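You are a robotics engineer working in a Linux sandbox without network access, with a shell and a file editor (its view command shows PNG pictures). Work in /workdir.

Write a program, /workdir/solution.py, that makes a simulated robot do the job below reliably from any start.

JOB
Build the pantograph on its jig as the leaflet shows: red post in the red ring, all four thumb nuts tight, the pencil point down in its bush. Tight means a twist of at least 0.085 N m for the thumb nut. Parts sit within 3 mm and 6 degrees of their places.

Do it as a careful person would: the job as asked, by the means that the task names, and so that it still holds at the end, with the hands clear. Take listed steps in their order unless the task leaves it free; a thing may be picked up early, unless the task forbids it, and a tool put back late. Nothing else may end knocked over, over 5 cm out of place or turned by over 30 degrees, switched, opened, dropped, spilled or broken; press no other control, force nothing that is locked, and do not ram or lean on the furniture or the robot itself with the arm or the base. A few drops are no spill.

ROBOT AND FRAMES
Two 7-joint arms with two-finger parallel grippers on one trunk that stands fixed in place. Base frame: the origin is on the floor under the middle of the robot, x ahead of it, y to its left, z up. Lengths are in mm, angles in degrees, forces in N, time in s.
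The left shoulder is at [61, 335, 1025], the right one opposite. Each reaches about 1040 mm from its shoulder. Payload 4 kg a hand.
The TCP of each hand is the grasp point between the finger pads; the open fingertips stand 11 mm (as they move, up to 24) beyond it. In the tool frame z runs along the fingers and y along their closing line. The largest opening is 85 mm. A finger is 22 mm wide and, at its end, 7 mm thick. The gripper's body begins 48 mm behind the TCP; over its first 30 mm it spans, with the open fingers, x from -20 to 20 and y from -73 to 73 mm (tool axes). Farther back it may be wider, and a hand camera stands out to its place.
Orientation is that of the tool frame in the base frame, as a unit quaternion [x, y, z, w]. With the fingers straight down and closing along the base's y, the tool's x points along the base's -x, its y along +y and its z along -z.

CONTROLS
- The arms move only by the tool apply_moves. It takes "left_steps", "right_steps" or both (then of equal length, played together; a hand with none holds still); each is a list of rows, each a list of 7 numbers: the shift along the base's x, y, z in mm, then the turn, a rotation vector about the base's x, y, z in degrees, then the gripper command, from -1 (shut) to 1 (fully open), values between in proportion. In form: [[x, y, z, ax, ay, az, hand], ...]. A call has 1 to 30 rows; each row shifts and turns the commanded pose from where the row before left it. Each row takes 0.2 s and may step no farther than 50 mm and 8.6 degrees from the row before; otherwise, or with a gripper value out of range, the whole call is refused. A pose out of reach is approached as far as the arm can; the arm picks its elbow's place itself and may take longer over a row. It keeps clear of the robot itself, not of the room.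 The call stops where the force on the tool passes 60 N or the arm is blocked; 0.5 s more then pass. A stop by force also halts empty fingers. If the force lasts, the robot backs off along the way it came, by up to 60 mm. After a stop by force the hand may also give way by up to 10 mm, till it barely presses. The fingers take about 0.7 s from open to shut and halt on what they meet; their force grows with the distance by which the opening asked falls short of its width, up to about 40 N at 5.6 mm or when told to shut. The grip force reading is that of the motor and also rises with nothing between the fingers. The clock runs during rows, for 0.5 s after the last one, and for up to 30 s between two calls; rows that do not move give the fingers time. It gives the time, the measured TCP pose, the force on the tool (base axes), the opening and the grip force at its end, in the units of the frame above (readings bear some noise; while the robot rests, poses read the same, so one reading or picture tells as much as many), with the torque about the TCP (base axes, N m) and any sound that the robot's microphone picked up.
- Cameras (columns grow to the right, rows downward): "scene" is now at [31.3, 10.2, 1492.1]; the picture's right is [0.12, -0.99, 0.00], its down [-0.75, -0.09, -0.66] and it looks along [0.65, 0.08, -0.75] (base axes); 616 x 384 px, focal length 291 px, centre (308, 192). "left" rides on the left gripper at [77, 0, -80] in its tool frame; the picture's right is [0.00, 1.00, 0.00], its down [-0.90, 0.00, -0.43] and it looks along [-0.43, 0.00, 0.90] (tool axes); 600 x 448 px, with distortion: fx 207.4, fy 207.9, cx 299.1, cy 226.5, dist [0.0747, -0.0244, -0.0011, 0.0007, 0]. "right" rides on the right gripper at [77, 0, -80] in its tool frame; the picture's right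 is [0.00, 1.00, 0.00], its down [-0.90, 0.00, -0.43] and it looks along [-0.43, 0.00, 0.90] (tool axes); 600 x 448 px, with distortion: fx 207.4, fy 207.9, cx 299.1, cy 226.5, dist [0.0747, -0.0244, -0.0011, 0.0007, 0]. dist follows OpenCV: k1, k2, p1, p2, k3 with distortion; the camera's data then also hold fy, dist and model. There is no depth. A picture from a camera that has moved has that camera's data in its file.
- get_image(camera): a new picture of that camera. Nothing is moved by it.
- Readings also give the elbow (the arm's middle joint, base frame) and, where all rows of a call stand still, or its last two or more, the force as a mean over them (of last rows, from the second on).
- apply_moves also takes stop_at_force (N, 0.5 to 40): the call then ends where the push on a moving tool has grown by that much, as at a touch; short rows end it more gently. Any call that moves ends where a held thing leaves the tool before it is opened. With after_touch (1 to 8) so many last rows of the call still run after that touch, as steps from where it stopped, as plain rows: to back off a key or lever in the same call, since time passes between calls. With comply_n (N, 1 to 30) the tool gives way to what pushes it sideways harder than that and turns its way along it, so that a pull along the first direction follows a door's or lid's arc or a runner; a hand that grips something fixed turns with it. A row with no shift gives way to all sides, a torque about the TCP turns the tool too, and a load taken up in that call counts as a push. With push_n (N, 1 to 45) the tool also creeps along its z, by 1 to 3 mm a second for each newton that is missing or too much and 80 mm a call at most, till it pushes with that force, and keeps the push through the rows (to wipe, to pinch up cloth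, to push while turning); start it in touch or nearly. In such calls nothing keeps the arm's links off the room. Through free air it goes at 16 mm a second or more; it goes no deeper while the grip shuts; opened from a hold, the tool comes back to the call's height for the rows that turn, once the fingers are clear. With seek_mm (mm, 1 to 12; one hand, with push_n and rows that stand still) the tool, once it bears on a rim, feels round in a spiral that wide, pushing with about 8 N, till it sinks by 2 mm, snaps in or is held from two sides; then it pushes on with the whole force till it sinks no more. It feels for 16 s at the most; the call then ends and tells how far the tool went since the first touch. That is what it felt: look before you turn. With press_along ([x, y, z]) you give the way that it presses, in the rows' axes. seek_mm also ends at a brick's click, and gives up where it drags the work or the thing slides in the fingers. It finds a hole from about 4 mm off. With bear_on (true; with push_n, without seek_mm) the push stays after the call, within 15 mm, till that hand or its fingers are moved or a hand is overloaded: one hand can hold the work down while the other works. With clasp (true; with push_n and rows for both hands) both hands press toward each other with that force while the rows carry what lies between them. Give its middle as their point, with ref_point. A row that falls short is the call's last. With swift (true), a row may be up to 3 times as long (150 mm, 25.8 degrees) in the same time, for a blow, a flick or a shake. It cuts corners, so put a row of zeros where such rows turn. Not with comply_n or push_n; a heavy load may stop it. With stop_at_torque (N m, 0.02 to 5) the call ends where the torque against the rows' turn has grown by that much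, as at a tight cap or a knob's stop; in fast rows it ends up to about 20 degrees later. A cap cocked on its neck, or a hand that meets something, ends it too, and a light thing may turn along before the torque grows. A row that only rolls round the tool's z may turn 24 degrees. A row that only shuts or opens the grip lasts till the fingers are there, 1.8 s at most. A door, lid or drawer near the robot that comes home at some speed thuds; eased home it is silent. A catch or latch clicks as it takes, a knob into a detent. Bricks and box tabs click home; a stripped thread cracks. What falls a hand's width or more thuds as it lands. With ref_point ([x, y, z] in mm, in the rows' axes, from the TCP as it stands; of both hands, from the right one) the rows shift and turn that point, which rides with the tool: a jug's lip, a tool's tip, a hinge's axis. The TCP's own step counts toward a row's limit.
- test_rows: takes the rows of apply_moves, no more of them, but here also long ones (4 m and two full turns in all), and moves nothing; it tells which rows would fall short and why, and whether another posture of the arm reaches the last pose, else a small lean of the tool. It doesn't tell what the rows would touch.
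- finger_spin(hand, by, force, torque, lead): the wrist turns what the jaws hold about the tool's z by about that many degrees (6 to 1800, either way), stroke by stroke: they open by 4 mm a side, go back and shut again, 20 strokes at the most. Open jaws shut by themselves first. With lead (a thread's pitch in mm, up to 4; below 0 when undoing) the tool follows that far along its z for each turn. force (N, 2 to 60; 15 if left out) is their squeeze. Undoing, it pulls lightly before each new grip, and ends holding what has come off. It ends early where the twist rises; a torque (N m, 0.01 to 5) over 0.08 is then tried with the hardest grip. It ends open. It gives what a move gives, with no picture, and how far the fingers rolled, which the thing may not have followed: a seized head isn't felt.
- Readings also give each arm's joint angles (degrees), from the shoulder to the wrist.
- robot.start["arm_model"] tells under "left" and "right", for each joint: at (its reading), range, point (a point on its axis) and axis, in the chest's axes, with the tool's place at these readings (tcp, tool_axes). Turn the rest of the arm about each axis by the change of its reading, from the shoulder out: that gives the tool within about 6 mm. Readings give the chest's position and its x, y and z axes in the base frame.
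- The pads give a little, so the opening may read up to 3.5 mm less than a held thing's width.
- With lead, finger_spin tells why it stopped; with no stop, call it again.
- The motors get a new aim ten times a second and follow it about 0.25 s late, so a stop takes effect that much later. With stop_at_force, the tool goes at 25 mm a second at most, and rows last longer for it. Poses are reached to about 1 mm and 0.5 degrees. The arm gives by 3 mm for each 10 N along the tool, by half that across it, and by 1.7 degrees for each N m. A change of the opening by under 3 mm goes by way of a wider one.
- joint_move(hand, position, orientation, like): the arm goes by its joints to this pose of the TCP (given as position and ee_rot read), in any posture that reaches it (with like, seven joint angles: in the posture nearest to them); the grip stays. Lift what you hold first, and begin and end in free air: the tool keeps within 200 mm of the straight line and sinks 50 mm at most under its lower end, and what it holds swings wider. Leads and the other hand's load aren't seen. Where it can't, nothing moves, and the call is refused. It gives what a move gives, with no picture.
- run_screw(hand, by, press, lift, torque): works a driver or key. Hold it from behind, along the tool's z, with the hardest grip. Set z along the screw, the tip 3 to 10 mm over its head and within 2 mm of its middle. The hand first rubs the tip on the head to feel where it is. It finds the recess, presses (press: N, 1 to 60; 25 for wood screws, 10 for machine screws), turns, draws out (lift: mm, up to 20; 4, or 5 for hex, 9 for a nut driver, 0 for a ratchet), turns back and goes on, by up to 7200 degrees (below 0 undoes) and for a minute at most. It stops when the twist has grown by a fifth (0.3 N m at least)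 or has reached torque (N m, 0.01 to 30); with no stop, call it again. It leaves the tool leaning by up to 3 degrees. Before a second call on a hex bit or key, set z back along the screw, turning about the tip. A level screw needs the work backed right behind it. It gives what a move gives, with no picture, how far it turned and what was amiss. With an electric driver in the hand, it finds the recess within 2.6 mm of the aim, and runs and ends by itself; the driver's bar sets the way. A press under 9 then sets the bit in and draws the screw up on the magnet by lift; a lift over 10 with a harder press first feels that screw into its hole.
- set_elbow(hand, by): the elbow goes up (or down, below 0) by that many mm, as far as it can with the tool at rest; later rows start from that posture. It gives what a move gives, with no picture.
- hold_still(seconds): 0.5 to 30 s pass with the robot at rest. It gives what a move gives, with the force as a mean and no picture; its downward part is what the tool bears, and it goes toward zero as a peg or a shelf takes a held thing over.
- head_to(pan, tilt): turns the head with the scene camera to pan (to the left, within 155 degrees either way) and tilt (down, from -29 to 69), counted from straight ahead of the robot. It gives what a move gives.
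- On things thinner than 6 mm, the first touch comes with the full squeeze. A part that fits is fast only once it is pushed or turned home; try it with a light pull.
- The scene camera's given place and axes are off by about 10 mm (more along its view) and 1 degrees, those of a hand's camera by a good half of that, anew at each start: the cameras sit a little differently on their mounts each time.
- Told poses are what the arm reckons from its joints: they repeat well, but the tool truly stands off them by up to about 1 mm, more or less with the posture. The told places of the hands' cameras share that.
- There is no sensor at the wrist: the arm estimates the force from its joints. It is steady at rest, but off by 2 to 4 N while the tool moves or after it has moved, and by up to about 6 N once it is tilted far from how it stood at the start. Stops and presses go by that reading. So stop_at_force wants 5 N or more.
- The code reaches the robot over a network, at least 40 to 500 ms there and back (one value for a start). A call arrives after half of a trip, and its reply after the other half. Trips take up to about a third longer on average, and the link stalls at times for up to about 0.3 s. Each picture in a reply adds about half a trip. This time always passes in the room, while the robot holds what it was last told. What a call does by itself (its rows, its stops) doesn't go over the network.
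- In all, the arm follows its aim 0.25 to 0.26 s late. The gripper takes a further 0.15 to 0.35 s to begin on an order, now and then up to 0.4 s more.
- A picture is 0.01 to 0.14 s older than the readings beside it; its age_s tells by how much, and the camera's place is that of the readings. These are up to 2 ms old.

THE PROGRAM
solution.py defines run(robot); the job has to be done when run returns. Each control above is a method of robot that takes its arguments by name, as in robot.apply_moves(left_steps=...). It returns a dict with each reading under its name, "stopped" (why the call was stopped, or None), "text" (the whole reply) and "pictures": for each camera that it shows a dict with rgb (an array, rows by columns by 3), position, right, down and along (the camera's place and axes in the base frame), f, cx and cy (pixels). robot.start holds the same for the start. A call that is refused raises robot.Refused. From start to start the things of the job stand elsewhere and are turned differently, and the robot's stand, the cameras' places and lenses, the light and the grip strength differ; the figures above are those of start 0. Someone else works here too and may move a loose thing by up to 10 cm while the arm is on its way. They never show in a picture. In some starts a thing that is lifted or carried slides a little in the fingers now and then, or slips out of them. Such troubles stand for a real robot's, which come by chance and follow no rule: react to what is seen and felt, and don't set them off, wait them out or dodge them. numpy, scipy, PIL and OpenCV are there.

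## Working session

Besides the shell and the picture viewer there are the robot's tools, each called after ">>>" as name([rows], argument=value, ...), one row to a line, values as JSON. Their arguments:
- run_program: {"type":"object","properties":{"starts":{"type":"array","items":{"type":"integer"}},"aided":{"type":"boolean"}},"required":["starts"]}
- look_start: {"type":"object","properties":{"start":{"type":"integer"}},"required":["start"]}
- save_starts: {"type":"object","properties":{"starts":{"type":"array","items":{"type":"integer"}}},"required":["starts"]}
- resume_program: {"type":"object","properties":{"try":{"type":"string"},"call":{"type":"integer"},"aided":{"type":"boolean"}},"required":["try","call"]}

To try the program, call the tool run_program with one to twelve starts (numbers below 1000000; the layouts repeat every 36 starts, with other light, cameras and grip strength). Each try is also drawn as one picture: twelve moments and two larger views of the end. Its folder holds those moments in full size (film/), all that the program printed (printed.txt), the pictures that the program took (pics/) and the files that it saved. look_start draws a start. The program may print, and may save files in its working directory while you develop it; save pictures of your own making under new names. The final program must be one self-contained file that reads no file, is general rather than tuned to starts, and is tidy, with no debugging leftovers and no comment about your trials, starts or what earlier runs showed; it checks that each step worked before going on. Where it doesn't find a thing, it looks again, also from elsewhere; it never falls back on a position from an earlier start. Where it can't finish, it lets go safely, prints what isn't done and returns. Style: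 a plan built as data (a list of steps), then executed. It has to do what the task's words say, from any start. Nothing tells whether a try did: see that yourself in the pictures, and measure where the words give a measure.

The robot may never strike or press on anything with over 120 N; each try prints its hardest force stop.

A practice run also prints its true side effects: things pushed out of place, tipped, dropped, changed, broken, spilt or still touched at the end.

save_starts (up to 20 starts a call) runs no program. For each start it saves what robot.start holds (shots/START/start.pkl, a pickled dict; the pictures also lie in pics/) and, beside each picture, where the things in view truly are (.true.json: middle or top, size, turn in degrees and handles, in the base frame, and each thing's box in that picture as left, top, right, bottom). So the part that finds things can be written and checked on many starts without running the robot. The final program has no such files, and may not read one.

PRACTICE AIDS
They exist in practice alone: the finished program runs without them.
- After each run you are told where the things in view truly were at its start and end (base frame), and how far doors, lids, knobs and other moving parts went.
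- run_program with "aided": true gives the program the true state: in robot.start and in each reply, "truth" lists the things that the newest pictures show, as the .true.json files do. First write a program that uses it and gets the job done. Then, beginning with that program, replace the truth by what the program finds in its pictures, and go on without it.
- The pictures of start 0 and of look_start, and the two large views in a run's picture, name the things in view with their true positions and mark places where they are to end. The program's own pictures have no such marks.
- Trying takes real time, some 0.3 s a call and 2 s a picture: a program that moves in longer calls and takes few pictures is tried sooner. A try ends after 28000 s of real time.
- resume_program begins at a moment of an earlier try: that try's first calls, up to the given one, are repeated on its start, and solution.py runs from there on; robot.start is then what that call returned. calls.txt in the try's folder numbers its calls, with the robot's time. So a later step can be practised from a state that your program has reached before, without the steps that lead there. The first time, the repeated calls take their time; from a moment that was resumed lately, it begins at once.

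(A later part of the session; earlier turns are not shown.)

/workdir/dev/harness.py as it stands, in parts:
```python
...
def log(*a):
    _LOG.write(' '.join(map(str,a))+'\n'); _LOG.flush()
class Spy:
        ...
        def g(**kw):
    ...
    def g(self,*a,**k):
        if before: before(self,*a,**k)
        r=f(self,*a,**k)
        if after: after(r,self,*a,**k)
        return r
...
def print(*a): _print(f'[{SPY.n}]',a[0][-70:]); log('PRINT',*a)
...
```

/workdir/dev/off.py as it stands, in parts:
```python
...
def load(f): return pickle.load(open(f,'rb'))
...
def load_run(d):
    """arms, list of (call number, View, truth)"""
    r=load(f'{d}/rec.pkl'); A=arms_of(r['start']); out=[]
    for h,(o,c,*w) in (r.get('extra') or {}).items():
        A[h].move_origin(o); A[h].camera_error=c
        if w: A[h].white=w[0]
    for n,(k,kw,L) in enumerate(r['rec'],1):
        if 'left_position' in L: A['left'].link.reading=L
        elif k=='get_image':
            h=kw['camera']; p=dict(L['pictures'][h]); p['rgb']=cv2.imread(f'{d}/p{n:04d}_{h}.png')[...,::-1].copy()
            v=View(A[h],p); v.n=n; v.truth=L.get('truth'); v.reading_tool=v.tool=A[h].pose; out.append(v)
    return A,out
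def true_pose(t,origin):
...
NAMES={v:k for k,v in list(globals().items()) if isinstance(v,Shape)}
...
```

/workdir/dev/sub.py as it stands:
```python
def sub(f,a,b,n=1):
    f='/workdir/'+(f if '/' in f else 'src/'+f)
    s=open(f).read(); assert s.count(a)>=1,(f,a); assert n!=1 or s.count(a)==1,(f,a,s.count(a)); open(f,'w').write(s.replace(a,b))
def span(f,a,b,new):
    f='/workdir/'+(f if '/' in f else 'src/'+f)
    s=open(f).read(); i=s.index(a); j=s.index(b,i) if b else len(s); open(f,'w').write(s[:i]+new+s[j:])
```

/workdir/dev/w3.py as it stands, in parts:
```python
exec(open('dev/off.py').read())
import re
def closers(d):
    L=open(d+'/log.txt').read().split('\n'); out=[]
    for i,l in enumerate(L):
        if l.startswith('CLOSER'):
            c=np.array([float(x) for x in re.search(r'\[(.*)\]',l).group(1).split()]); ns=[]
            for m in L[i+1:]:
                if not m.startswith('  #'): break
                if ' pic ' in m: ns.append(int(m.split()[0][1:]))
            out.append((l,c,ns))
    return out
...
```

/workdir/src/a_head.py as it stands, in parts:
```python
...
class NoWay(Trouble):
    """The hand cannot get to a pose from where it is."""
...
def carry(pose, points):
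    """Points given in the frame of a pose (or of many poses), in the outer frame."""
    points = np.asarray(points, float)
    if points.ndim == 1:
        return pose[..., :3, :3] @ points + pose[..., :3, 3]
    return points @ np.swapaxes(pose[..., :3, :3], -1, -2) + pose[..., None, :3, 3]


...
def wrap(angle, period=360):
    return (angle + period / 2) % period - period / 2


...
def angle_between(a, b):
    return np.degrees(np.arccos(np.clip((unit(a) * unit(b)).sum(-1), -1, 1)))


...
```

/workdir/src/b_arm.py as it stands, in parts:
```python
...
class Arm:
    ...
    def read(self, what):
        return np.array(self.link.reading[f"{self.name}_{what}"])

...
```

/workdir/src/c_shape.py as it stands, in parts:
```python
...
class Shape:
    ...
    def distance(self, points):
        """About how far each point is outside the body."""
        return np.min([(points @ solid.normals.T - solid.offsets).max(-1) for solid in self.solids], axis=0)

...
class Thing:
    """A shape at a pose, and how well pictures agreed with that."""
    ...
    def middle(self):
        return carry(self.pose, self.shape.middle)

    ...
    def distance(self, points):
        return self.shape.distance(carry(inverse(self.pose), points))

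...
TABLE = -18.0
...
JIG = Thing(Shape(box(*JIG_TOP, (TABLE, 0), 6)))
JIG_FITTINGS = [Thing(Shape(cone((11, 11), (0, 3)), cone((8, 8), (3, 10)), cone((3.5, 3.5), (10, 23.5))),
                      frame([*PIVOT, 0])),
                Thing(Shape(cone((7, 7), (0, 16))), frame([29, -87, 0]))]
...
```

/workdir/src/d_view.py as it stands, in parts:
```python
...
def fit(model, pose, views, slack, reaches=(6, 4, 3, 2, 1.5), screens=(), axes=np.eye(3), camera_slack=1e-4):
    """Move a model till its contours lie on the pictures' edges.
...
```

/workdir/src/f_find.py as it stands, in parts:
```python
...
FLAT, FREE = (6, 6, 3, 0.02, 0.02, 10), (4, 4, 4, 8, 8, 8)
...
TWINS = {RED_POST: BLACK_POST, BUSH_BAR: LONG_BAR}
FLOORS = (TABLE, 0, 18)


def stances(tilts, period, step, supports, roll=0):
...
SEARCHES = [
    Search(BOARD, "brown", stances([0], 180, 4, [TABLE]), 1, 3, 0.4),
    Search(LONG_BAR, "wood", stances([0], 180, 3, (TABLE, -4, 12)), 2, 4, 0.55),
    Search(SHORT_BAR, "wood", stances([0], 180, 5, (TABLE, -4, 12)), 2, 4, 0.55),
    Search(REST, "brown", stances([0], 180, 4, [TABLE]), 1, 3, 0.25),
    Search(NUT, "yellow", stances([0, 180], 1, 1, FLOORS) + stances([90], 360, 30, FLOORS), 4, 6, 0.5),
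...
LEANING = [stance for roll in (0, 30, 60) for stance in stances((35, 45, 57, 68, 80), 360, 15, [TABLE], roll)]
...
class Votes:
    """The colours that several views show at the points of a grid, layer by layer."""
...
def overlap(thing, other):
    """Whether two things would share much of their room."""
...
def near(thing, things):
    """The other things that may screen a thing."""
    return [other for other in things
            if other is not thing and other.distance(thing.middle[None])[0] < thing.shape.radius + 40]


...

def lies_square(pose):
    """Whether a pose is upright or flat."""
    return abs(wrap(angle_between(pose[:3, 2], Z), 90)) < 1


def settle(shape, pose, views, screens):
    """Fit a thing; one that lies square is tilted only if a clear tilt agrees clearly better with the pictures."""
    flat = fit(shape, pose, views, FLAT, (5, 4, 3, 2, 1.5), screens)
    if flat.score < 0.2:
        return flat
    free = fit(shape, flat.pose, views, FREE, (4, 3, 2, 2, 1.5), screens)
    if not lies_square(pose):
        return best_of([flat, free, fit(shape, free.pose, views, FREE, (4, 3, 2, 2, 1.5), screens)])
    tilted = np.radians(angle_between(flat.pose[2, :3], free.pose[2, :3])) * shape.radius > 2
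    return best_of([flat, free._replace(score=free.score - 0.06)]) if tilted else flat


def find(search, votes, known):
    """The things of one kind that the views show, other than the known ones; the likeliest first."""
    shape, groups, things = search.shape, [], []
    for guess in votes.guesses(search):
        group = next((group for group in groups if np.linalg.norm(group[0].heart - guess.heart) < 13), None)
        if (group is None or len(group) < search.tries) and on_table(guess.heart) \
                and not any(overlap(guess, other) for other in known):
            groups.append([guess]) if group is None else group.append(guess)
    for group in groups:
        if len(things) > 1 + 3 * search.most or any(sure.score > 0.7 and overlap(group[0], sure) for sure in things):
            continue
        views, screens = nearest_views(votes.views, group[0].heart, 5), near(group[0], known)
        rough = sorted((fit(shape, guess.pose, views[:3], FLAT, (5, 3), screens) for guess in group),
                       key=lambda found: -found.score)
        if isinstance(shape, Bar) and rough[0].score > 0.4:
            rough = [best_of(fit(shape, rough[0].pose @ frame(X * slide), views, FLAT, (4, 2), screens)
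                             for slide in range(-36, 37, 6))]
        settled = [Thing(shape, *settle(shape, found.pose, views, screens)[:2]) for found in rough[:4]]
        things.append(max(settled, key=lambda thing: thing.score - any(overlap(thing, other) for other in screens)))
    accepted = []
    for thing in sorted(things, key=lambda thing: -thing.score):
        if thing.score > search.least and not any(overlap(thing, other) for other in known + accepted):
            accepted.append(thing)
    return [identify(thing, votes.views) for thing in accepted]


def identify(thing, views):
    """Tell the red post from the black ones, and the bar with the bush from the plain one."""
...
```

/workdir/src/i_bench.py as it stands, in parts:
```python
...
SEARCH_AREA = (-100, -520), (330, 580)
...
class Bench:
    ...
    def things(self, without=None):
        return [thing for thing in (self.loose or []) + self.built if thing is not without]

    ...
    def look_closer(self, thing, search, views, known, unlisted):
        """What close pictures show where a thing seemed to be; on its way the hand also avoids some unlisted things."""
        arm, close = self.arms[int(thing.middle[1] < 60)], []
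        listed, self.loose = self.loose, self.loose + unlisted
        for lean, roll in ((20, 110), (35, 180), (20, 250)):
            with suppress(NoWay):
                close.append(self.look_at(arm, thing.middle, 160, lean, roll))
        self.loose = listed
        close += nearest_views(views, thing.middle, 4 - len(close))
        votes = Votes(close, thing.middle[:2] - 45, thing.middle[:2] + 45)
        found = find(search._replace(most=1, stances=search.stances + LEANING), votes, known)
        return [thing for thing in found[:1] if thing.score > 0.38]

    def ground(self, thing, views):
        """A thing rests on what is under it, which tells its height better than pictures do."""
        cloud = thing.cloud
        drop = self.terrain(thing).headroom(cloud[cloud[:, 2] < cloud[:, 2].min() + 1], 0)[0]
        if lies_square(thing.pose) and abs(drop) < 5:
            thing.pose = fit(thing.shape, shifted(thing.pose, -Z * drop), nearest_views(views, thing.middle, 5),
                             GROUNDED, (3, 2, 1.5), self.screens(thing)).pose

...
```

```bash
cd /workdir; while pgrep -f w3.py >/dev/null; do sleep 5; done; cat /tmp/a.txt
```

```text
019_start39 BLACK_POST 0.52 [  78.5 -146.6   -1.4] tilt 46 TRUE [  77. -149.   -0.] tilt 48
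     far BLACK_POST 0.45 tilt 44 err 3.3 7
     own BLACK_POST 0.49 tilt 43 err 2.2 8
     std BLACK_POST 0.46 tilt 46 err 2.7 6
     lean BLACK_POST 0.54 tilt 41 err 1.8 10
019_start42 RED_POST 0.55 [  99.8 -292.    -6.8] tilt 79 TRUE [ 100. -292.   -7.] tilt 83
     far RED_POST 0.55 tilt 80 err 0.3 5
     own BLACK_POST 0.56 tilt 80 err 0.4 5
     std RED_POST 0.56 tilt 80 err 0.5 5
     lean RED_POST 0.56 tilt 80 err 0.4 5
019_start42 BLACK_POST 0.51 [  86.4 -281.5  -10.7] tilt 90 TRUE [  87. -282.  -11.] tilt 90
     far RED_POST 0.55 tilt 79 err 17.1 46
     own BLACK_POST 0.57 tilt 82 err 17.1 45
     std RED_POST 0.57 tilt 80 err 17.1 46
     lean RED_POST 0.57 tilt 81 err 17.1 46
019_start42 RED_POST 0.46 [  98.2 -315.5  -13.6] tilt 90 TRUE [  98. -315.  -11.] tilt 90
     far RED_POST 0.46 tilt 90 err 3.0 3
     own BLACK_POST 0.39 tilt 90 err 3.3 1
     std RED_POST 0.51 tilt 90 err 1.7 1
     lean RED_POST 0.46 tilt 79 err 2.0 11
019_start45 RED_POST 0.60 [  81.9 -140.7   -4. ] tilt 57 TRUE [  84. -142.   -3.] tilt 57
     far RED_POST 0.56 tilt 55 err 2.2 70
     own BLACK_POST 0.65 tilt 53 err 2.2 70
     std RED_POST 0.65 tilt 53 err 2.2 70
     lean RED_POST 0.65 tilt 54 err 2.3 71
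019_start45 RED_POST 0.53 [  82.1 -140.8   -4.3] tilt 56 TRUE [  84. -142.   -3.] tilt 57
     far RED_POST 0.54 tilt 55 err 2.1 69
     own BLACK_POST 0.65 tilt 53 err 2.3 70
     std RED_POST 0.65 tilt 53 err 2.3 70
     lean RED_POST 0.65 tilt 53 err 2.3 70
019_start45 RED_POST 0.53 [  82.1 -140.9   -4.5] tilt 55 TRUE [  84. -142.   -3.] tilt 57
     far RED_POST 0.53 tilt 55 err 2.0 70
     own BLACK_POST 0.63 tilt 53 err 2.2 70
     std RED_POST 0.63 tilt 53 err 2.2 70
     lean RED_POST 0.63 tilt 54 err 2.1 70
019_start48 RED_POST 0.52 [ 177.4 -268.1  -13.9] tilt 90 TRUE [ 178. -267.  -11.] tilt 90
     far RED_POST 0.52 tilt 90 err 3.2 2
     own BLACK_POST 0.56 tilt 90 err 1.4 2
     std RED_POST 0.56 tilt 90 err 1.3 1
     lean RED_POST 0.54 tilt 82 err 0.9 8
019_start48 BLACK_POST 0.45 [ 37.4 320.8  -5.8] tilt 54 FALSE
     lean BLACK_POST 0.36 tilt 59 [ 77. 308.  -8.]
019_start48 BLACK_POST 0.35 [ 45.1 284.7  -2.5] tilt 86 FALSE
     far BLACK_POST 0.40 tilt 78 [ 49. 267.  -1.]
     own BLACK_POST 0.31 tilt 78 [ 49. 267.   0.]
     std BLACK_POST 0.42 tilt 62 [ 52. 270.  -7.]
     lean BLACK_POST 0.40 tilt 62 [ 52. 270.  -7.]
019_start48 BLACK_POST 0.33 [ 61.9 225.9  -3. ] tilt 74 FALSE
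     far BLACK_POST 0.37 tilt 89 [ 63. 241.   1.]
     own BLACK_POST 0.33 tilt 95 [ 63. 241.   3.]
     std BLACK_POST 0.37 tilt 90 [ 60. 240.   1.]
     lean BLACK_POST 0.36 tilt 65 [ 60. 241.  -5.]
019_start48 RED_POST 0.54 [ 177.3 -267.4  -12.5] tilt 90 TRUE [ 178. -267.  -11.] tilt 90
     far RED_POST 0.55 tilt 90 err 1.8 4
     own BLACK_POST 0.60 tilt 90 err 1.6 2
     std RED_POST 0.60 tilt 90 err 1.6 2
     lean RED_POST 0.52 tilt 81 err 0.9 9
019_start48 RED_POST 0.53 [ 177.1 -267.5  -11.9] tilt 90 TRUE [ 178. -267.  -11.] tilt 90
     far RED_POST 0.54 tilt 90 err 1.6 2
     own BLACK_POST 0.59 tilt 90 err 1.3 1
     std RED_POST 0.58 tilt 90 err 1.3 1
     lean RED_POST 0.51 tilt 81 err 1.0 10
019_start51 RED_POST 0.56 [   4.5 -333.6   -8.2] tilt 78 TRUE [   6. -335.  -11.] tilt 90
     far RED_POST 0.53 tilt 82 err 2.6 8
     own BLACK_POST 0.54 tilt 80 err 2.8 10
     std RED_POST 0.55 tilt 6 err 13.1 96
     lean RED_POST 0.58 tilt 20 err 9.7 70
019_start51 BLACK_POST 0.43 [ -32.  -132.8    4.3] tilt 0 TRUE [ -30. -133.    5.] tilt 0
     far BLACK_POST 0.40 tilt 0 err 3.4 0
     own BLACK_POST 0.29 tilt 7 err 7.7 7
     std BLACK_POST 0.37 tilt 51 err 12.4 51
     lean BLACK_POST 0.34 tilt 33 err 12.9 33
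```

```bash
cd /workdir && python3 dev/w2.py runs/019_start51 "(69,71,73)" "red" "(4.5,-333.6,-8.2)"
```

```text
truth [   6.09 -335.31  -10.79]
true start 0.4982473934172956 260.0 [   4.05 -333.23  -11.96] 89.9999178925476
true start 0.5027054349994518 272.0 [   4.   -333.47  -11.47] 89.99996754066514
2459
0 [   3.7 -332.3   -5.5] [   3.7 -340.5   -6.8] err 6.5 10 tilt 80 []
1 [   5.1 -332.4  -11. ] [   4.9 -340.7  -11. ] err 3.1 2 tilt 90 []
2 [   3.7 -332.4   -2.5] [   3.7 -340.2   -5.5] err 9.1 22 tilt 68 []
3 [   3.7 -335.3   -0.3] [   3.7 -342.3   -4.8] err 10.7 33 tilt 57 []
4 [   2.6 -334.8   -8. ] [   2.4 -343.    -9.5] err 4.5 10 tilt 80 []
5 [   0.9 -336.4   -0.3] [   4.4 -342.6   -4.8] err 11.7 45 tilt 57 []
6 [   4.4 -335.2   -0.3] [   4.3 -342.2   -4.8] err 10.6 33 tilt 57 []
7 [   4.4 -329.8   -2.5] [   4.3 -337.6   -5.6] err 10.1 22 tilt 68 []
41 [   4.4 -334.7   -5.5] [   4.3 -343.    -6.9] err 5.6 10 tilt 80 []
RED_POST 0.5406024746856622 [   4.05 -333.56  -10.39] 78.95288518620082
BLACK_POST 0.477729600086961 [  51.86 -321.2   -13.26] 89.00260153497197
```

View /workdir/m.png

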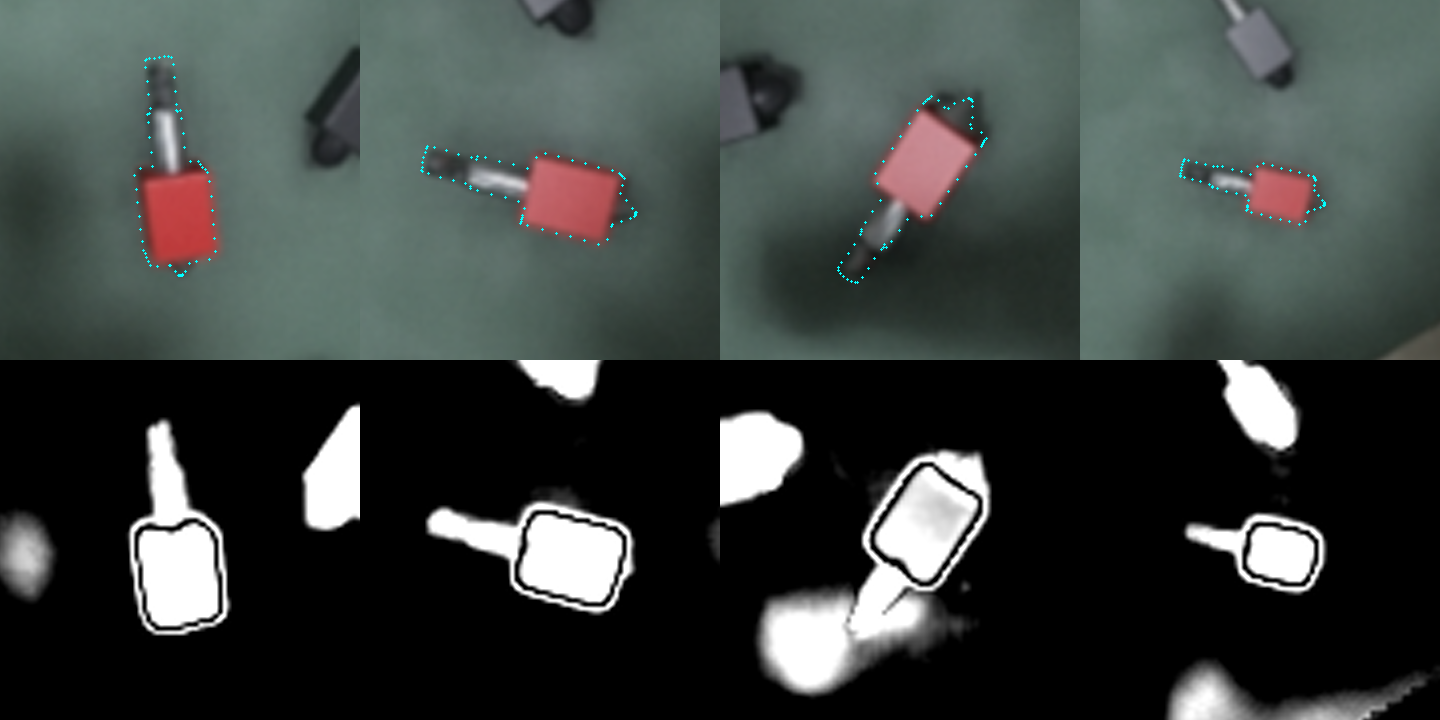

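```bash
cd /workdir && cp -r src src_019 && python3 - <<'E'
exec(open('/workdir/dev/sub.py').read())
span('f_find.py','def settle(','def find(','''def settle(shape, poses, views, screens):
    """Fit a thing from some poses, and keep the fit that the most edges speak for.

    A tilt has to agree clearly better with the pictures, the more so where there is nothing to lean on.
    """
    def evidence(found):
        thing = Thing(shape, found.pose)
        propped = any(other.distance(thing.cloud).min() < 3 for other in screens)
        doubt = 0 if lies_square(found.pose) else 0.05 if propped else 0.12
        return (found.score - CHANCE - doubt - any(overlap(thing, other) for other in screens)) * found.count

    fits = []
    for pose in poses:
        fits.append(fit(shape, pose, views, FLAT, (5, 4, 3, 2, 1.5), screens))
        for _ in range((fits[-1].score > 0.2) * (1 if lies_square(pose) else 2)):
            fits.append(fit(shape, fits[-1].pose, views, FREE, (4, 3, 2, 2, 1.5), screens))
    return Thing(shape, *max(fits, key=evidence)[:2])


''')
sub('f_find.py','''                       key=lambda found: -found.score)
''','''                       key=lambda found: (CHANCE - found.score) * found.count)
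''')
span('f_find.py','        settled = [Thing(shape','    accepted = []','''        things.append(settle(shape, [found.pose for found in rough[:4]], views, screens))
''')
sub('f_find.py','FLOORS = (TABLE, 0, 18)\n','FLOORS = (TABLE, 0, 18)\nCHANCE = 0.2  # the score of an outline that is laid on nothing in particular\n')
span('i_bench.py','        votes = Votes(close','    def ground','''        votes, poses = Votes(close, thing.middle[:2] - 45, thing.middle[:2] + 45), [thing.pose]
        for ways in (search.stances, LEANING):
            poses += [other.pose for other in find(search._replace(most=1, stances=ways), votes, known)
                      if np.linalg.norm(other.middle - thing.middle) < 25]
        best = identify(settle(search.shape, poses, close, near(thing, known)), close)
        return [best] if best.score > 0.38 and not any(overlap(best, other) for other in known) else []

''')
E
cat > dev/w4.py <<'E'
"""replay of recorded surveys: far finder on posts (and others), then recorded close looks"""
exec(open('dev/off.py').read())
import re
ALLK='all' in sys.argv
def err(f,TT):
    c=[(np.linalg.norm(f.middle-carry(P,S.middle)),S,P,t) for S,P,t in TT if TWINS.get(S,S) is TWINS.get(f.shape,f.shape)]
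    if not c: return 'FALSE'
    d,S,P,t=min(c,key=lambda x:x[0])
    if d>20: return 'FALSE'
    return '%s%.1f/%.0f'%('' if S is f.shape else 'WRONGKIND ',d,angle_between(f.pose[:3,2],Z)-t['tilt'])+('!' if d>4.5 else '')
for d in [a for a in sys.argv[1:] if a!='all']:
    A,V=load_run(d); r=load(d+'/rec.pkl'); L=open(d+'/log.txt').read().split('\n')
    C=[]
    for i,l in enumerate(L):
        if l.startswith('CLOSER'):
            c=np.array([float(x) for x in re.search(r'\[(.*)\]',l).group(1).split()]); ns=[]
            for m in L[i+1:]:
                if not m.startswith('  #'): break
                if ' pic ' in m: ns.append(int(m.split()[0][1:]))
            C.append((c,ns))
    S0=[n for n,k,o in r['notes'] if k=='survey0']; S1=[(n,o) for n,k,o in r['notes'] if k=='survey']
    for num,(n0,(n1,sv)) in enumerate(zip(S0,S1)):
        far=[v for v in V if n0<v.n<=n1][:10]
        if num==0: far=[v for h in A for v in [v for v in V[1:] if v.arm is A[h]][:6]]+far
        TT={(t['name'],tuple(t['centre'])):true_pose(t,A['right'].origin if t['centre'][1]<A['right'].origin[1,3] else A['left'].origin)+(t,) for v in far[-10:] for t in v.truth}
        TT=[x for x in TT.values() if x[0] is not None]
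        built=[Thing(globals()[s],p) for s,p in sv['built']]
        votes=Votes(far,*SEARCH_AREA); t0=time.time()
        if ALLK:
            loose=[]
            for s in SEARCHES[:-1]:
                wanted=s.most-sum(TWINS.get(p.shape,p.shape) is s.shape for p in built)
                loose+=find(s,votes,[JIG,*JIG_FITTINGS]+built+loose)[:wanted] if wanted else []
            print(d[5:],num,' '.join(f'{NAMES[f.shape][:5]} {f.score:.2f} {err(f,TT)};' for f in loose),flush=True)
        else: loose=[Thing(globals()[s],p) for s,p,_ in sv['things'] if 'POST' not in s]
        known=[JIG,*JIG_FITTINGS]+built+loose
        wanted=4-sum('POST' in s for s,p in sv['built'])
        if not wanted: continue
        F=find(SEARCHES[-1],votes,known)
        print(d[5:],num,'want',wanted,' '.join(f'{NAMES[f.shape][0]} {f.score:.2f} t{angle_between(f.pose[:3,2],Z):.0f} {err(f,TT)};' for f in F[:wanted+1]),'%.0fs'%(time.time()-t0),flush=True)
        for c,ns in C:
            if ns and n0<ns[0]<=n1:
                f=min(F,key=lambda f:np.linalg.norm(f.middle-c))
                if np.linalg.norm(f.middle-c)>20: continue
                pics=[v for v in V if v.n in ns]
                class B(Bench):
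                    def __init__(s): s.loose=[]; s.arms=[None,None]
                    def look_at(s,*a):
                        if not pics: raise NoWay()
                        return pics.pop(0)
                kept=[g for g in F[:F.index(f)] if err(g,TT)!='FALSE']
                R=B().look_closer(f,SEARCHES[-1],far,known+kept,[])
                print('      closer',err(f,TT),'->',*[f'{NAMES[g.shape][0]} {g.score:.2f} t{angle_between(g.pose[:3,2],Z):.0f} {err(g,TT)}' for g in R],flush=True)
E
(python3 dev/w4.py runs/019_* > /tmp/a.txt 2>&1 &) ; timeout 560 python3 dev/w4.py runs/017_* > /tmp/b.txt 2>&1; cat /tmp/a.txt /tmp/b.txt
```

```text
019_start39 0 want 4 B 0.60 t0 1.9/0; B 0.57 t0 0.8/0; R 0.56 t90 1.7/0; B 0.52 t48 3.0/-0; B 0.36 t85 FALSE; 24s
      closer 3.0/-0 -> B 0.55 t41 2.7/-7
019_start40 0 want 4 B 0.67 t0 2.0/0; B 0.62 t2 1.8/2; R 0.60 t90 2.1/0; B 0.54 t0 3.3/0; B 0.37 t83 FALSE; 24s
019_start42 0 want 4 B 0.57 t0 1.8/0; B 0.56 t0 3.6/0; R 0.55 t79 0.3/-4; B 0.51 t90 0.5/-0; B 0.39 t66 FALSE; 21s
      closer 0.3/-4 -> R 0.56 t80 0.4/-3
      closer 0.5/-0 -> B 0.53 t90 1.0/-0
019_start42 1 want 1 R 0.51 t88 1.5/-2; B 0.36 t53 FALSE; 18s
      closer 1.5/-2 -> R 0.47 t90 0.8/-0
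019_start45 0 want 4 B 0.70 t0 1.5/0; R 0.60 t57 2.2/0; B 0.54 t2 2.1/2; B 0.52 t0 3.1/0; B 0.39 t84 FALSE; 32s
      closer 2.2/0 -> R 0.63 t55 2.5/-2
019_start45 1 want 1 R 0.53 t56 2.1/-1; B 0.40 t85 FALSE; 26s
      closer 2.1/-1 -> R 0.65 t53 2.3/-4
019_start45 2 want 1 R 0.53 t55 2.1/-2; B 0.42 t80 FALSE; 17s
      closer 2.1/-2 -> R 0.64 t54 2.2/-3
019_start48 0 want 4 B 0.61 t0 1.3/0; B 0.52 t0 0.4/0; R 0.52 t90 3.3/0; B 0.51 t0 1.3/0; B 0.36 t58 FALSE; 28s
      closer 3.3/0 -> R 0.56 t90 1.3/0
      closer FALSE ->
      closer FALSE ->
019_start48 1 want 4 B 0.57 t0 2.0/0; R 0.56 t89 1.8/-1; B 0.54 t0 0.4/0; B 0.53 t0 1.0/0; B 0.44 t79 FALSE; 16s
      closer 1.8/-1 -> R 0.61 t89 1.6/-1
019_start48 2 want 4 B 0.58 t0 0.1/0; B 0.57 t1 1.4/1; R 0.53 t90 1.5/0; B 0.51 t0 1.2/0; B 0.38 t81 FALSE; 19s
      closer 1.5/0 -> R 0.58 t90 1.3/-0
017_start39 0 want 4 B 0.66 t1 1.3/1; R 0.59 t90 1.4/0; B 0.57 t0 1.0/0; B 0.52 t44 2.3/-4; B 0.34 t83 FALSE; 23s
      closer 2.3/-4 -> B 0.56 t41 3.1/-7
017_start39 1 want 1 B 0.53 t42 3.6/-6; B 0.44 t82 FALSE; 14s
      closer FALSE ->
017_start39 2 want 1 B 0.43 t52 4.0/4; B 0.40 t90 FALSE; 15s
      closer FALSE ->
017_start39 3 want 1 B 0.50 t45 2.9/-3; B 0.40 t84 FALSE; 16s
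      closer 2.9/-3 -> B 0.51 t41 4.3/-7
017_start39 4 want 1 B 0.46 t57 3.3/9; B 0.37 t90 FALSE; 19s
      closer 3.3/9 -> B 0.50 t45 4.4/-3
017_start39 5 want 1 B 0.40 t54 4.7/6!; B 0.36 t52 FALSE; 27s
      closer 4.7/6! -> B 0.56 t48 4.1/0
017_start40 0 want 4 B 0.67 t0 1.5/0; R 0.60 t90 2.2/0; B 0.56 t1 2.5/1; B 0.49 t0 3.6/0; B 0.37 t83 FALSE; 28s
017_start44 0 want 4 B 0.54 t1 8.1/1!; B 0.50 t0 4.9/0!; R 0.47 t90 1.1/-0; B 0.44 t0 3.0/0; B 0.42 t89 FALSE; 27s
      closer 3.0/0 -> B 0.56 t0 4.1/0
017_start45 0 want 4 B 0.68 t0 1.6/0; R 0.61 t58 2.2/1; B 0.54 t0 3.3/0; B 0.47 t0 4.0/0; B 0.39 t82 FALSE; 23s
017_start45 1 want 4 B 0.62 t0 1.5/0; B 0.60 t0 1.3/0; R 0.58 t91 2.0/1; B 0.57 t0 2.2/0; B 0.39 t84 FALSE; 21s
017_start51 0 want 4 R 0.62 t81 3.0/-9; B 0.53 t0 2.3/0; B 0.52 t90 2.3/0; B 0.44 t0 1.0/0; 17s
017_start52 0 want 4 B 0.55 t0 1.6/0; R 0.51 t90 2.3/0; B 0.49 t0 3.8/0; B 0.46 t0 1.2/0; B 0.31 t90 FALSE; 20s
017_start53 0 want 4 B 0.59 t0 1.2/0; B 0.55 t4 3.4/4; R 0.53 t90 2.0/0; B 0.53 t0 2.9/0; B 0.30 t52 FALSE; 30s
017_start59 0 want 4 B 0.61 t1 1.6/1; B 0.60 t0 1.3/0; B 0.53 t0 1.4/0; R 0.41 t90 15.7/-0!; B 0.36 t52 FALSE; 27s
      closer 15.7/-0! -> R 0.56 t96 1.7/6
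```

```bash
cd /workdir && cat /tmp/a.txt | tail -5; python3 - <<'E'
exec(open('/workdir/dev/sub.py').read())
span('f_find.py','def lies_square(','def find(','''def tilt_of(pose):
    """How far a pose is from upright or flat."""
    return abs(wrap(angle_between(pose[:3, 2], Z), 90))


def lies_square(pose):
    return tilt_of(pose) < 0.5


def settle(shape, poses, views, screens):
    """Fit a thing from some poses, and keep the fit that the most edges speak for.

    A tilt has to agree clearly better with the pictures, the more so where there is nothing to lean on.
    """
    def evidence(found):
        thing = Thing(shape, found.pose)
        propped = any(other.distance(thing.cloud).min() < 3 for other in screens)
        doubt = 0 if lies_square(found.pose) else 0.05 if propped else 0.2
        return (found.score - CHANCE - doubt - any(overlap(thing, other) for other in screens)) * found.count

    fits = []
    for pose in poses:
        fits.append(fit(shape, pose, views, FLAT, (5, 4, 3, 2, 1.5), screens))
        for _ in range((fits[-1].score > CHANCE) * (1 if lies_square(pose) else 2)):
            free = fit(shape, fits[-1].pose, views, FREE, (4, 3, 2, 2, 1.5), screens)
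            fits += [free] * bool(np.radians(tilt_of(free.pose)) * shape.radius > 2)
    return Thing(shape, *max(fits, key=evidence)[:2])


''')
sub('i_bench.py','abs(drop) < 5','abs(drop) < 9')
E
(python3 dev/w4.py all runs/019_start{39,42,51} runs/016_start{0,4,12} > /tmp/a.txt 2>&1 &) ; timeout 560 python3 dev/w4.py all runs/017_start{44,51,52,53,59} runs/016_start{17,23} > /tmp/b.txt 2>&1; cat /tmp/a.txt /tmp/b.txt
```

```text
      closer 1.5/0 -> R 0.58 t90 1.3/-0
019_start51 0 want 4 R 0.61 t81 3.1/-9; B 0.53 t90 2.6/0; B 0.53 t0 2.2/0; B 0.45 t0 1.4/0; 21s
      closer 3.1/-9 -> R 0.49 t90 3.2/-0
      closer 1.4/0 -> B 0.43 t0 1.8/0
019_start51 1 want 1 B 0.46 t0 2.5/0; B 0.34 t76 FALSE; 13s
019_start39 0 BOARD 0.68 1.4/0; LONG_ 0.94 1.4/0; BUSH_ 0.93 1.3/0; SHORT 0.85 1.1/0; SHORT 0.84 1.2/0; REST 0.45 2.6/0; NUT 0.75 1.1/0; NUT 0.73 0.6/0; NUT 0.73 1.0/0; NUT 0.72 1.5/0; PENCI 0.86 1.8/0;
019_start39 0 want 4 B 0.60 t0 1.9/0; B 0.57 t0 0.8/0; R 0.56 t90 1.7/0; B 0.52 t48 3.0/-0; B 0.34 t80 FALSE; 55s
      closer 3.0/-0 -> B 0.55 t41 2.7/-7
019_start42 0 BOARD 0.72 1.1/0; LONG_ 0.96 0.8/0; BUSH_ 0.92 1.6/0; SHORT 0.94 0.5/0; SHORT 0.93 0.4/0; REST 0.46 3.9/0; NUT 0.83 2.3/0; NUT 0.81 1.9/0; NUT 0.80 1.9/0; NUT 0.80 2.2/0; PENCI 0.94 0.9/0;
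019_start42 0 want 4 B 0.57 t0 1.8/0; B 0.56 t0 3.6/0; R 0.55 t79 0.3/-4; B 0.51 t90 0.5/-0; B 0.39 t66 FALSE; 51s
      closer 0.3/-4 -> B 0.41 t90 0.8/0
      closer 0.5/-0 -> B 0.53 t90 1.0/-0
019_start42 1 BOARD 0.74 1.1/0; BUSH_ 0.96 1.4/0; LONG_ 0.90 0.8/0; SHORT 0.92 0.6/0; SHORT 0.91 0.8/0; REST 0.45 4.5/0; NUT 0.83 2.2/0; NUT 0.82 2.2/0; NUT 0.81 2.1/0; NUT 0.78 1.8/0; PENCI 0.89 1.6/0;
019_start42 1 want 1 R 0.45 t90 3.0/0; B 0.38 t80 FALSE; 43s
      closer 3.0/0 -> R 0.45 t90 1.3/0
019_start51 0 BOARD 0.67 1.9/0; LONG_ 0.96 0.5/0; BUSH_ 0.95 1.2/0; SHORT 0.95 0.3/0; SHORT 0.95 0.3/0; REST 0.43 3.3/0; NUT 0.81 2.8/0; NUT 0.81 2.5/0; NUT 0.81 2.8/0; NUT 0.75 2.5/0; PENCI 0.92 2.4/0;
019_start51 0 want 4 B 0.53 t90 2.6/0; B 0.53 t0 2.2/0; R 0.52 t90 2.7/-0; B 0.45 t0 1.4/0; 47s
      closer 2.7/-0 -> R 0.49 t90 3.1/-0
      closer 1.4/0 -> B 0.43 t0 1.8/0
019_start51 1 BOARD 0.64 1.7/0; BUSH_ 0.93 2.1/0; LONG_ 0.93 0.6/0; SHORT 0.92 0.4/0; SHORT 0.92 0.3/0; REST 0.45 2.8/0; NUT 0.78 2.4/0; NUT 0.78 2.6/0; NUT 0.76 2.5/0; NUT 0.75 2.7/0; PENCI 0.83 3.5/1;
019_start51 1 want 1 B 0.46 t0 2.5/0; B 0.38 t82 FALSE; 43s
019_start51 2 BOARD 0.69 1.9/0; BUSH_ 0.82 1.6/0; REST 0.61 3.9/0; NUT 0.81 2.7/0; NUT 0.80 3.0/0; NUT 0.79 2.9/0; NUT 0.75 2.9/0; PENCI 0.88 2.6/0;
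016_start0 0 BOARD 0.70 0.7/0; LONG_ 0.95 0.8/0; BUSH_ 0.95 0.6/0; SHORT 0.94 0.8/0; SHORT 0.94 0.6/0; REST 0.44 2.4/0; NUT 0.81 1.8/0; NUT 0.80 1.5/0; NUT 0.79 1.8/0; NUT 0.77 2.2/0; PENCI 0.88 1.3/0;
016_start0 0 want 4 B 0.63 t0 1.2/0; R 0.62 t90 0.9/0; B 0.59 t0 0.6/0; B 0.53 t0 0.6/0; B 0.35 t90 WRONGKIND 8.5/-0!; 60s
016_start0 1 BOARD 0.72 0.6/0; BUSH_ 0.96 0.5/0; LONG_ 0.95 0.8/0; SHORT 0.91 0.9/0; SHORT 0.91 0.7/0; REST 0.46 2.7/0; NUT 0.83 1.4/0; NUT 0.83 1.7/0; NUT 0.78 2.1/0; NUT 0.78 1.7/0; PENCI 0.88 0.9/-0;
016_start0 1 want 3 B 0.69 t9 0.7/9; B 0.51 t0 0.8/0; B 0.46 t0 3.6/0; B 0.41 t90 FALSE; 34s
      closer 0.7/9 -> B 0.54 t0 0.5/0
016_start4 0 BOARD 0.69 1.7/0; BUSH_ 0.95 0.7/0; LONG_ 0.94 1.2/0; SHORT 0.96 1.5/0; SHORT 0.96 1.1/0; REST 0.36 3.9/0; NUT 0.81 2.8/0; NUT 0.78 2.7/0; NUT 0.77 2.7/0; NUT 0.76 2.4/0; PENCI 0.89 2.3/0;
016_start4 0 want 4 B 0.60 t0 2.1/0; B 0.58 t0 1.0/0; R 0.54 t90 0.7/0; B 0.53 t0 2.1/0; B 0.36 t82 FALSE; 53s
016_start4 1 BOARD 0.65 1.4/0; BUSH_ 0.93 0.9/0; LONG_ 0.91 1.3/0; SHORT 0.93 1.6/0; SHORT 0.92 1.2/0; REST 0.38 3.8/0; NUT 0.82 2.3/0; NUT 0.78 2.4/0; NUT 0.77 2.3/0; NUT 0.76 2.9/0; PENCI 0.88 2.0/0;
016_start4 1 want 4 B 0.62 t0 1.0/0; B 0.60 t0 2.6/0; R 0.54 t90 0.8/0; B 0.48 t0 3.7/0; B 0.39 t90 FALSE; 39s
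      closer 2.6/0 -> B 0.64 t0 1.4/0
      closer 3.7/0 -> B 0.56 t0 1.0/0
017_start44 0 BOARD 0.56 1.5/0; LONG_ 0.94 1.7/0; BUSH_ 0.92 1.8/0; SHORT 0.95 1.9/0; SHORT 0.94 1.8/0; REST 0.39 2.7/0; NUT 0.67 1.3/0; NUT 0.66 1.5/0; NUT 0.63 2.1/0; NUT 0.60 2.1/0; PENCI 0.66 1.9/0;
017_start44 0 want 4 B 0.53 t0 7.7/0!; B 0.50 t0 4.9/0!; R 0.47 t90 1.1/-0; B 0.44 t0 3.0/0; B 0.41 t80 FALSE; 51s
      closer 3.0/0 -> B 0.56 t0 4.1/0
017_start51 0 BOARD 0.70 1.9/0; LONG_ 0.92 0.6/0; BUSH_ 0.90 2.1/0; SHORT 0.90 0.6/0; SHORT 0.88 0.5/0; REST 0.41 3.0/0; NUT 0.78 2.4/0; NUT 0.77 2.6/0; NUT 0.76 2.7/0; NUT 0.75 2.7/0; PENCI 0.92 3.1/0;
017_start51 0 want 4 R 0.62 t81 3.0/-9; B 0.53 t0 2.3/0; B 0.52 t90 2.3/0; B 0.44 t0 1.0/0; 38s
017_start51 1 BOARD 0.67 1.8/0; BUSH_ 0.90 3.1/0; REST 0.54 4.2/0; NUT 0.78 2.7/0; NUT 0.77 2.8/0; NUT 0.77 2.7/0; NUT 0.70 2.7/0; PENCI 0.89 2.8/0;
017_start52 0 BOARD 0.67 0.8/0; BUSH_ 0.93 1.2/0; LONG_ 0.93 0.8/0; SHORT 0.96 0.8/0; SHORT 0.95 1.2/0; REST 0.48 3.9/0; NUT 0.77 2.3/180; NUT 0.72 1.6/0; NUT 0.69 1.6/0; NUT 0.68 1.2/0; PENCI 0.79 1.0/0;
017_start52 0 want 4 B 0.55 t0 1.6/0; R 0.51 t90 2.3/0; B 0.49 t0 3.8/0; B 0.46 t0 1.2/0; B 0.32 t0 FALSE; 55s
017_start52 1 BOARD 0.68 0.8/0; REST 0.66 4.6/0!; NUT 0.72 1.8/0; NUT 0.71 1.8/0; NUT 0.70 2.0/0;
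017_start52 2 BOARD 0.68 0.9/0; REST 0.66 4.7/0!; NUT 0.74 2.1/0; NUT 0.71 2.6/0; NUT 0.70 2.0/0;
017_start52 3 BOARD 0.68 0.7/0; REST 0.63 4.3/0; NUT 0.74 1.5/0; NUT 0.72 1.9/0; NUT 0.70 1.3/0;
017_start52 4 BOARD 0.68 0.6/0; REST 0.64 4.9/0!; NUT 0.76 1.6/0; NUT 0.73 2.3/0; NUT 0.67 9.2/180!;
017_start52 5 BOARD 0.64 0.5/0; REST 0.67 4.6/0!; NUT 0.73 1.4/0; NUT 0.69 1.4/0; NUT 0.66 1.7/0;
017_start52 6 BOARD 0.70 0.7/0; REST 0.66 4.6/0!; NUT 0.78 1.6/0; NUT 0.71 1.8/0; NUT 0.70 1.7/0;
017_start52 7 BOARD 0.69 0.9/0; REST 0.68 4.6/0!; NUT 0.75 2.0/0; NUT 0.72 1.7/0; NUT 0.71 9.5/180!;
017_start53 0 BOARD 0.64 1.0/0; LONG_ 0.97 1.6/0; BUSH_ 0.94 1.2/0; SHORT 0.96 1.0/0; SHORT 0.95 1.5/0; REST 0.44 3.6/0; NUT 0.74 2.3/0; NUT 0.73 2.0/0; NUT 0.73 1.9/0; NUT 0.72 2.1/0; PENCI 0.84 1.8/0;
017_start53 0 want 4 B 0.59 t0 1.2/0; R 0.53 t90 1.9/0; B 0.53 t0 2.9/0; B 0.50 t0 3.3/0; B 0.41 t79 FALSE; 38s
017_start53 1 BOARD 0.66 1.0/0; REST 0.63 4.1/0; NUT 0.74 2.1/0; NUT 0.74 1.6/0; NUT 0.73 2.0/0;
017_start53 2 BOARD 0.66 1.1/0; REST 0.65 4.0/0; NUT 0.77 2.4/0; NUT 0.76 2.2/0; NUT 0.74 2.1/0;
017_start53 3 BOARD 0.66 1.1/0; REST 0.68 4.0/0; NUT 0.77 2.1/0; NUT 0.77 1.9/0; NUT 0.73 2.2/0;
017_start53 4 BOARD 0.63 1.0/0; REST 0.62 4.1/0; NUT 0.74 2.3/0; NUT 0.72 1.8/0; NUT 0.72 2.0/0;
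017_start53 5 BOARD 0.65 0.9/0; REST 0.60 4.1/0; NUT 0.73 2.0/0; NUT 0.73 2.2/0; NUT 0.63 2.5/0;
017_start59 0 BOARD 0.74 0.8/0; BUSH_ 0.92 1.5/0; LONG_ 0.89 0.9/0; SHORT 0.83 0.8/0; SHORT 0.81 1.6/0; REST 0.36 5.4/0!; NUT 0.83 2.3/0; NUT 0.83 2.0/0; NUT 0.81 2.3/0; NUT 0.79 2.1/0; PENCI 0.92 2.1/0;
017_start59 0 want 4 B 0.60 t0 1.3/0; B 0.60 t0 1.2/0; B 0.53 t0 1.4/0; B 0.41 t52 FALSE; R 0.41 t90 15.7/-0!; 56s
      closer 15.7/-0! -> R 0.53 t90 2.0/0
016_start17 0 BOARD 0.71 2.0/0; LONG_ 0.94 0.5/0; BUSH_ 0.93 1.0/0; SHORT 0.94 0.8/0; SHORT 0.93 0.5/0; REST 0.47 3.2/0; NUT 0.81 2.6/0; NUT 0.80 2.9/0; NUT 0.76 2.7/0; NUT 0.74 2.8/0; PENCI 0.86 2.6/0;
016_start17 0 want 4 B 0.62 t0 1.5/0; B 0.60 t0 2.8/0; R 0.55 t90 2.9/0; B 0.54 t0 2.5/0; B 0.33 t50 FALSE; 59s
016_start17 1 BOARD 0.70 2.0/0; LONG_ 0.96 0.6/0; BUSH_ 0.96 1.1/0; SHORT 0.96 0.6/0; SHORT 0.96 1.0/0; REST 0.48 3.0/0; NUT 0.81 3.2/0; NUT 0.80 2.9/0; NUT 0.80 2.9/0; NUT 0.79 3.2/0; PENCI 0.89 2.5/0;
016_start17 1 want 4 B 0.67 t0 1.6/0; B 0.66 t0 1.3/0; B 0.58 t0 2.2/0; R 0.52 t90 2.4/0; R 0.39 t90 16.2/-0!; 46s
```

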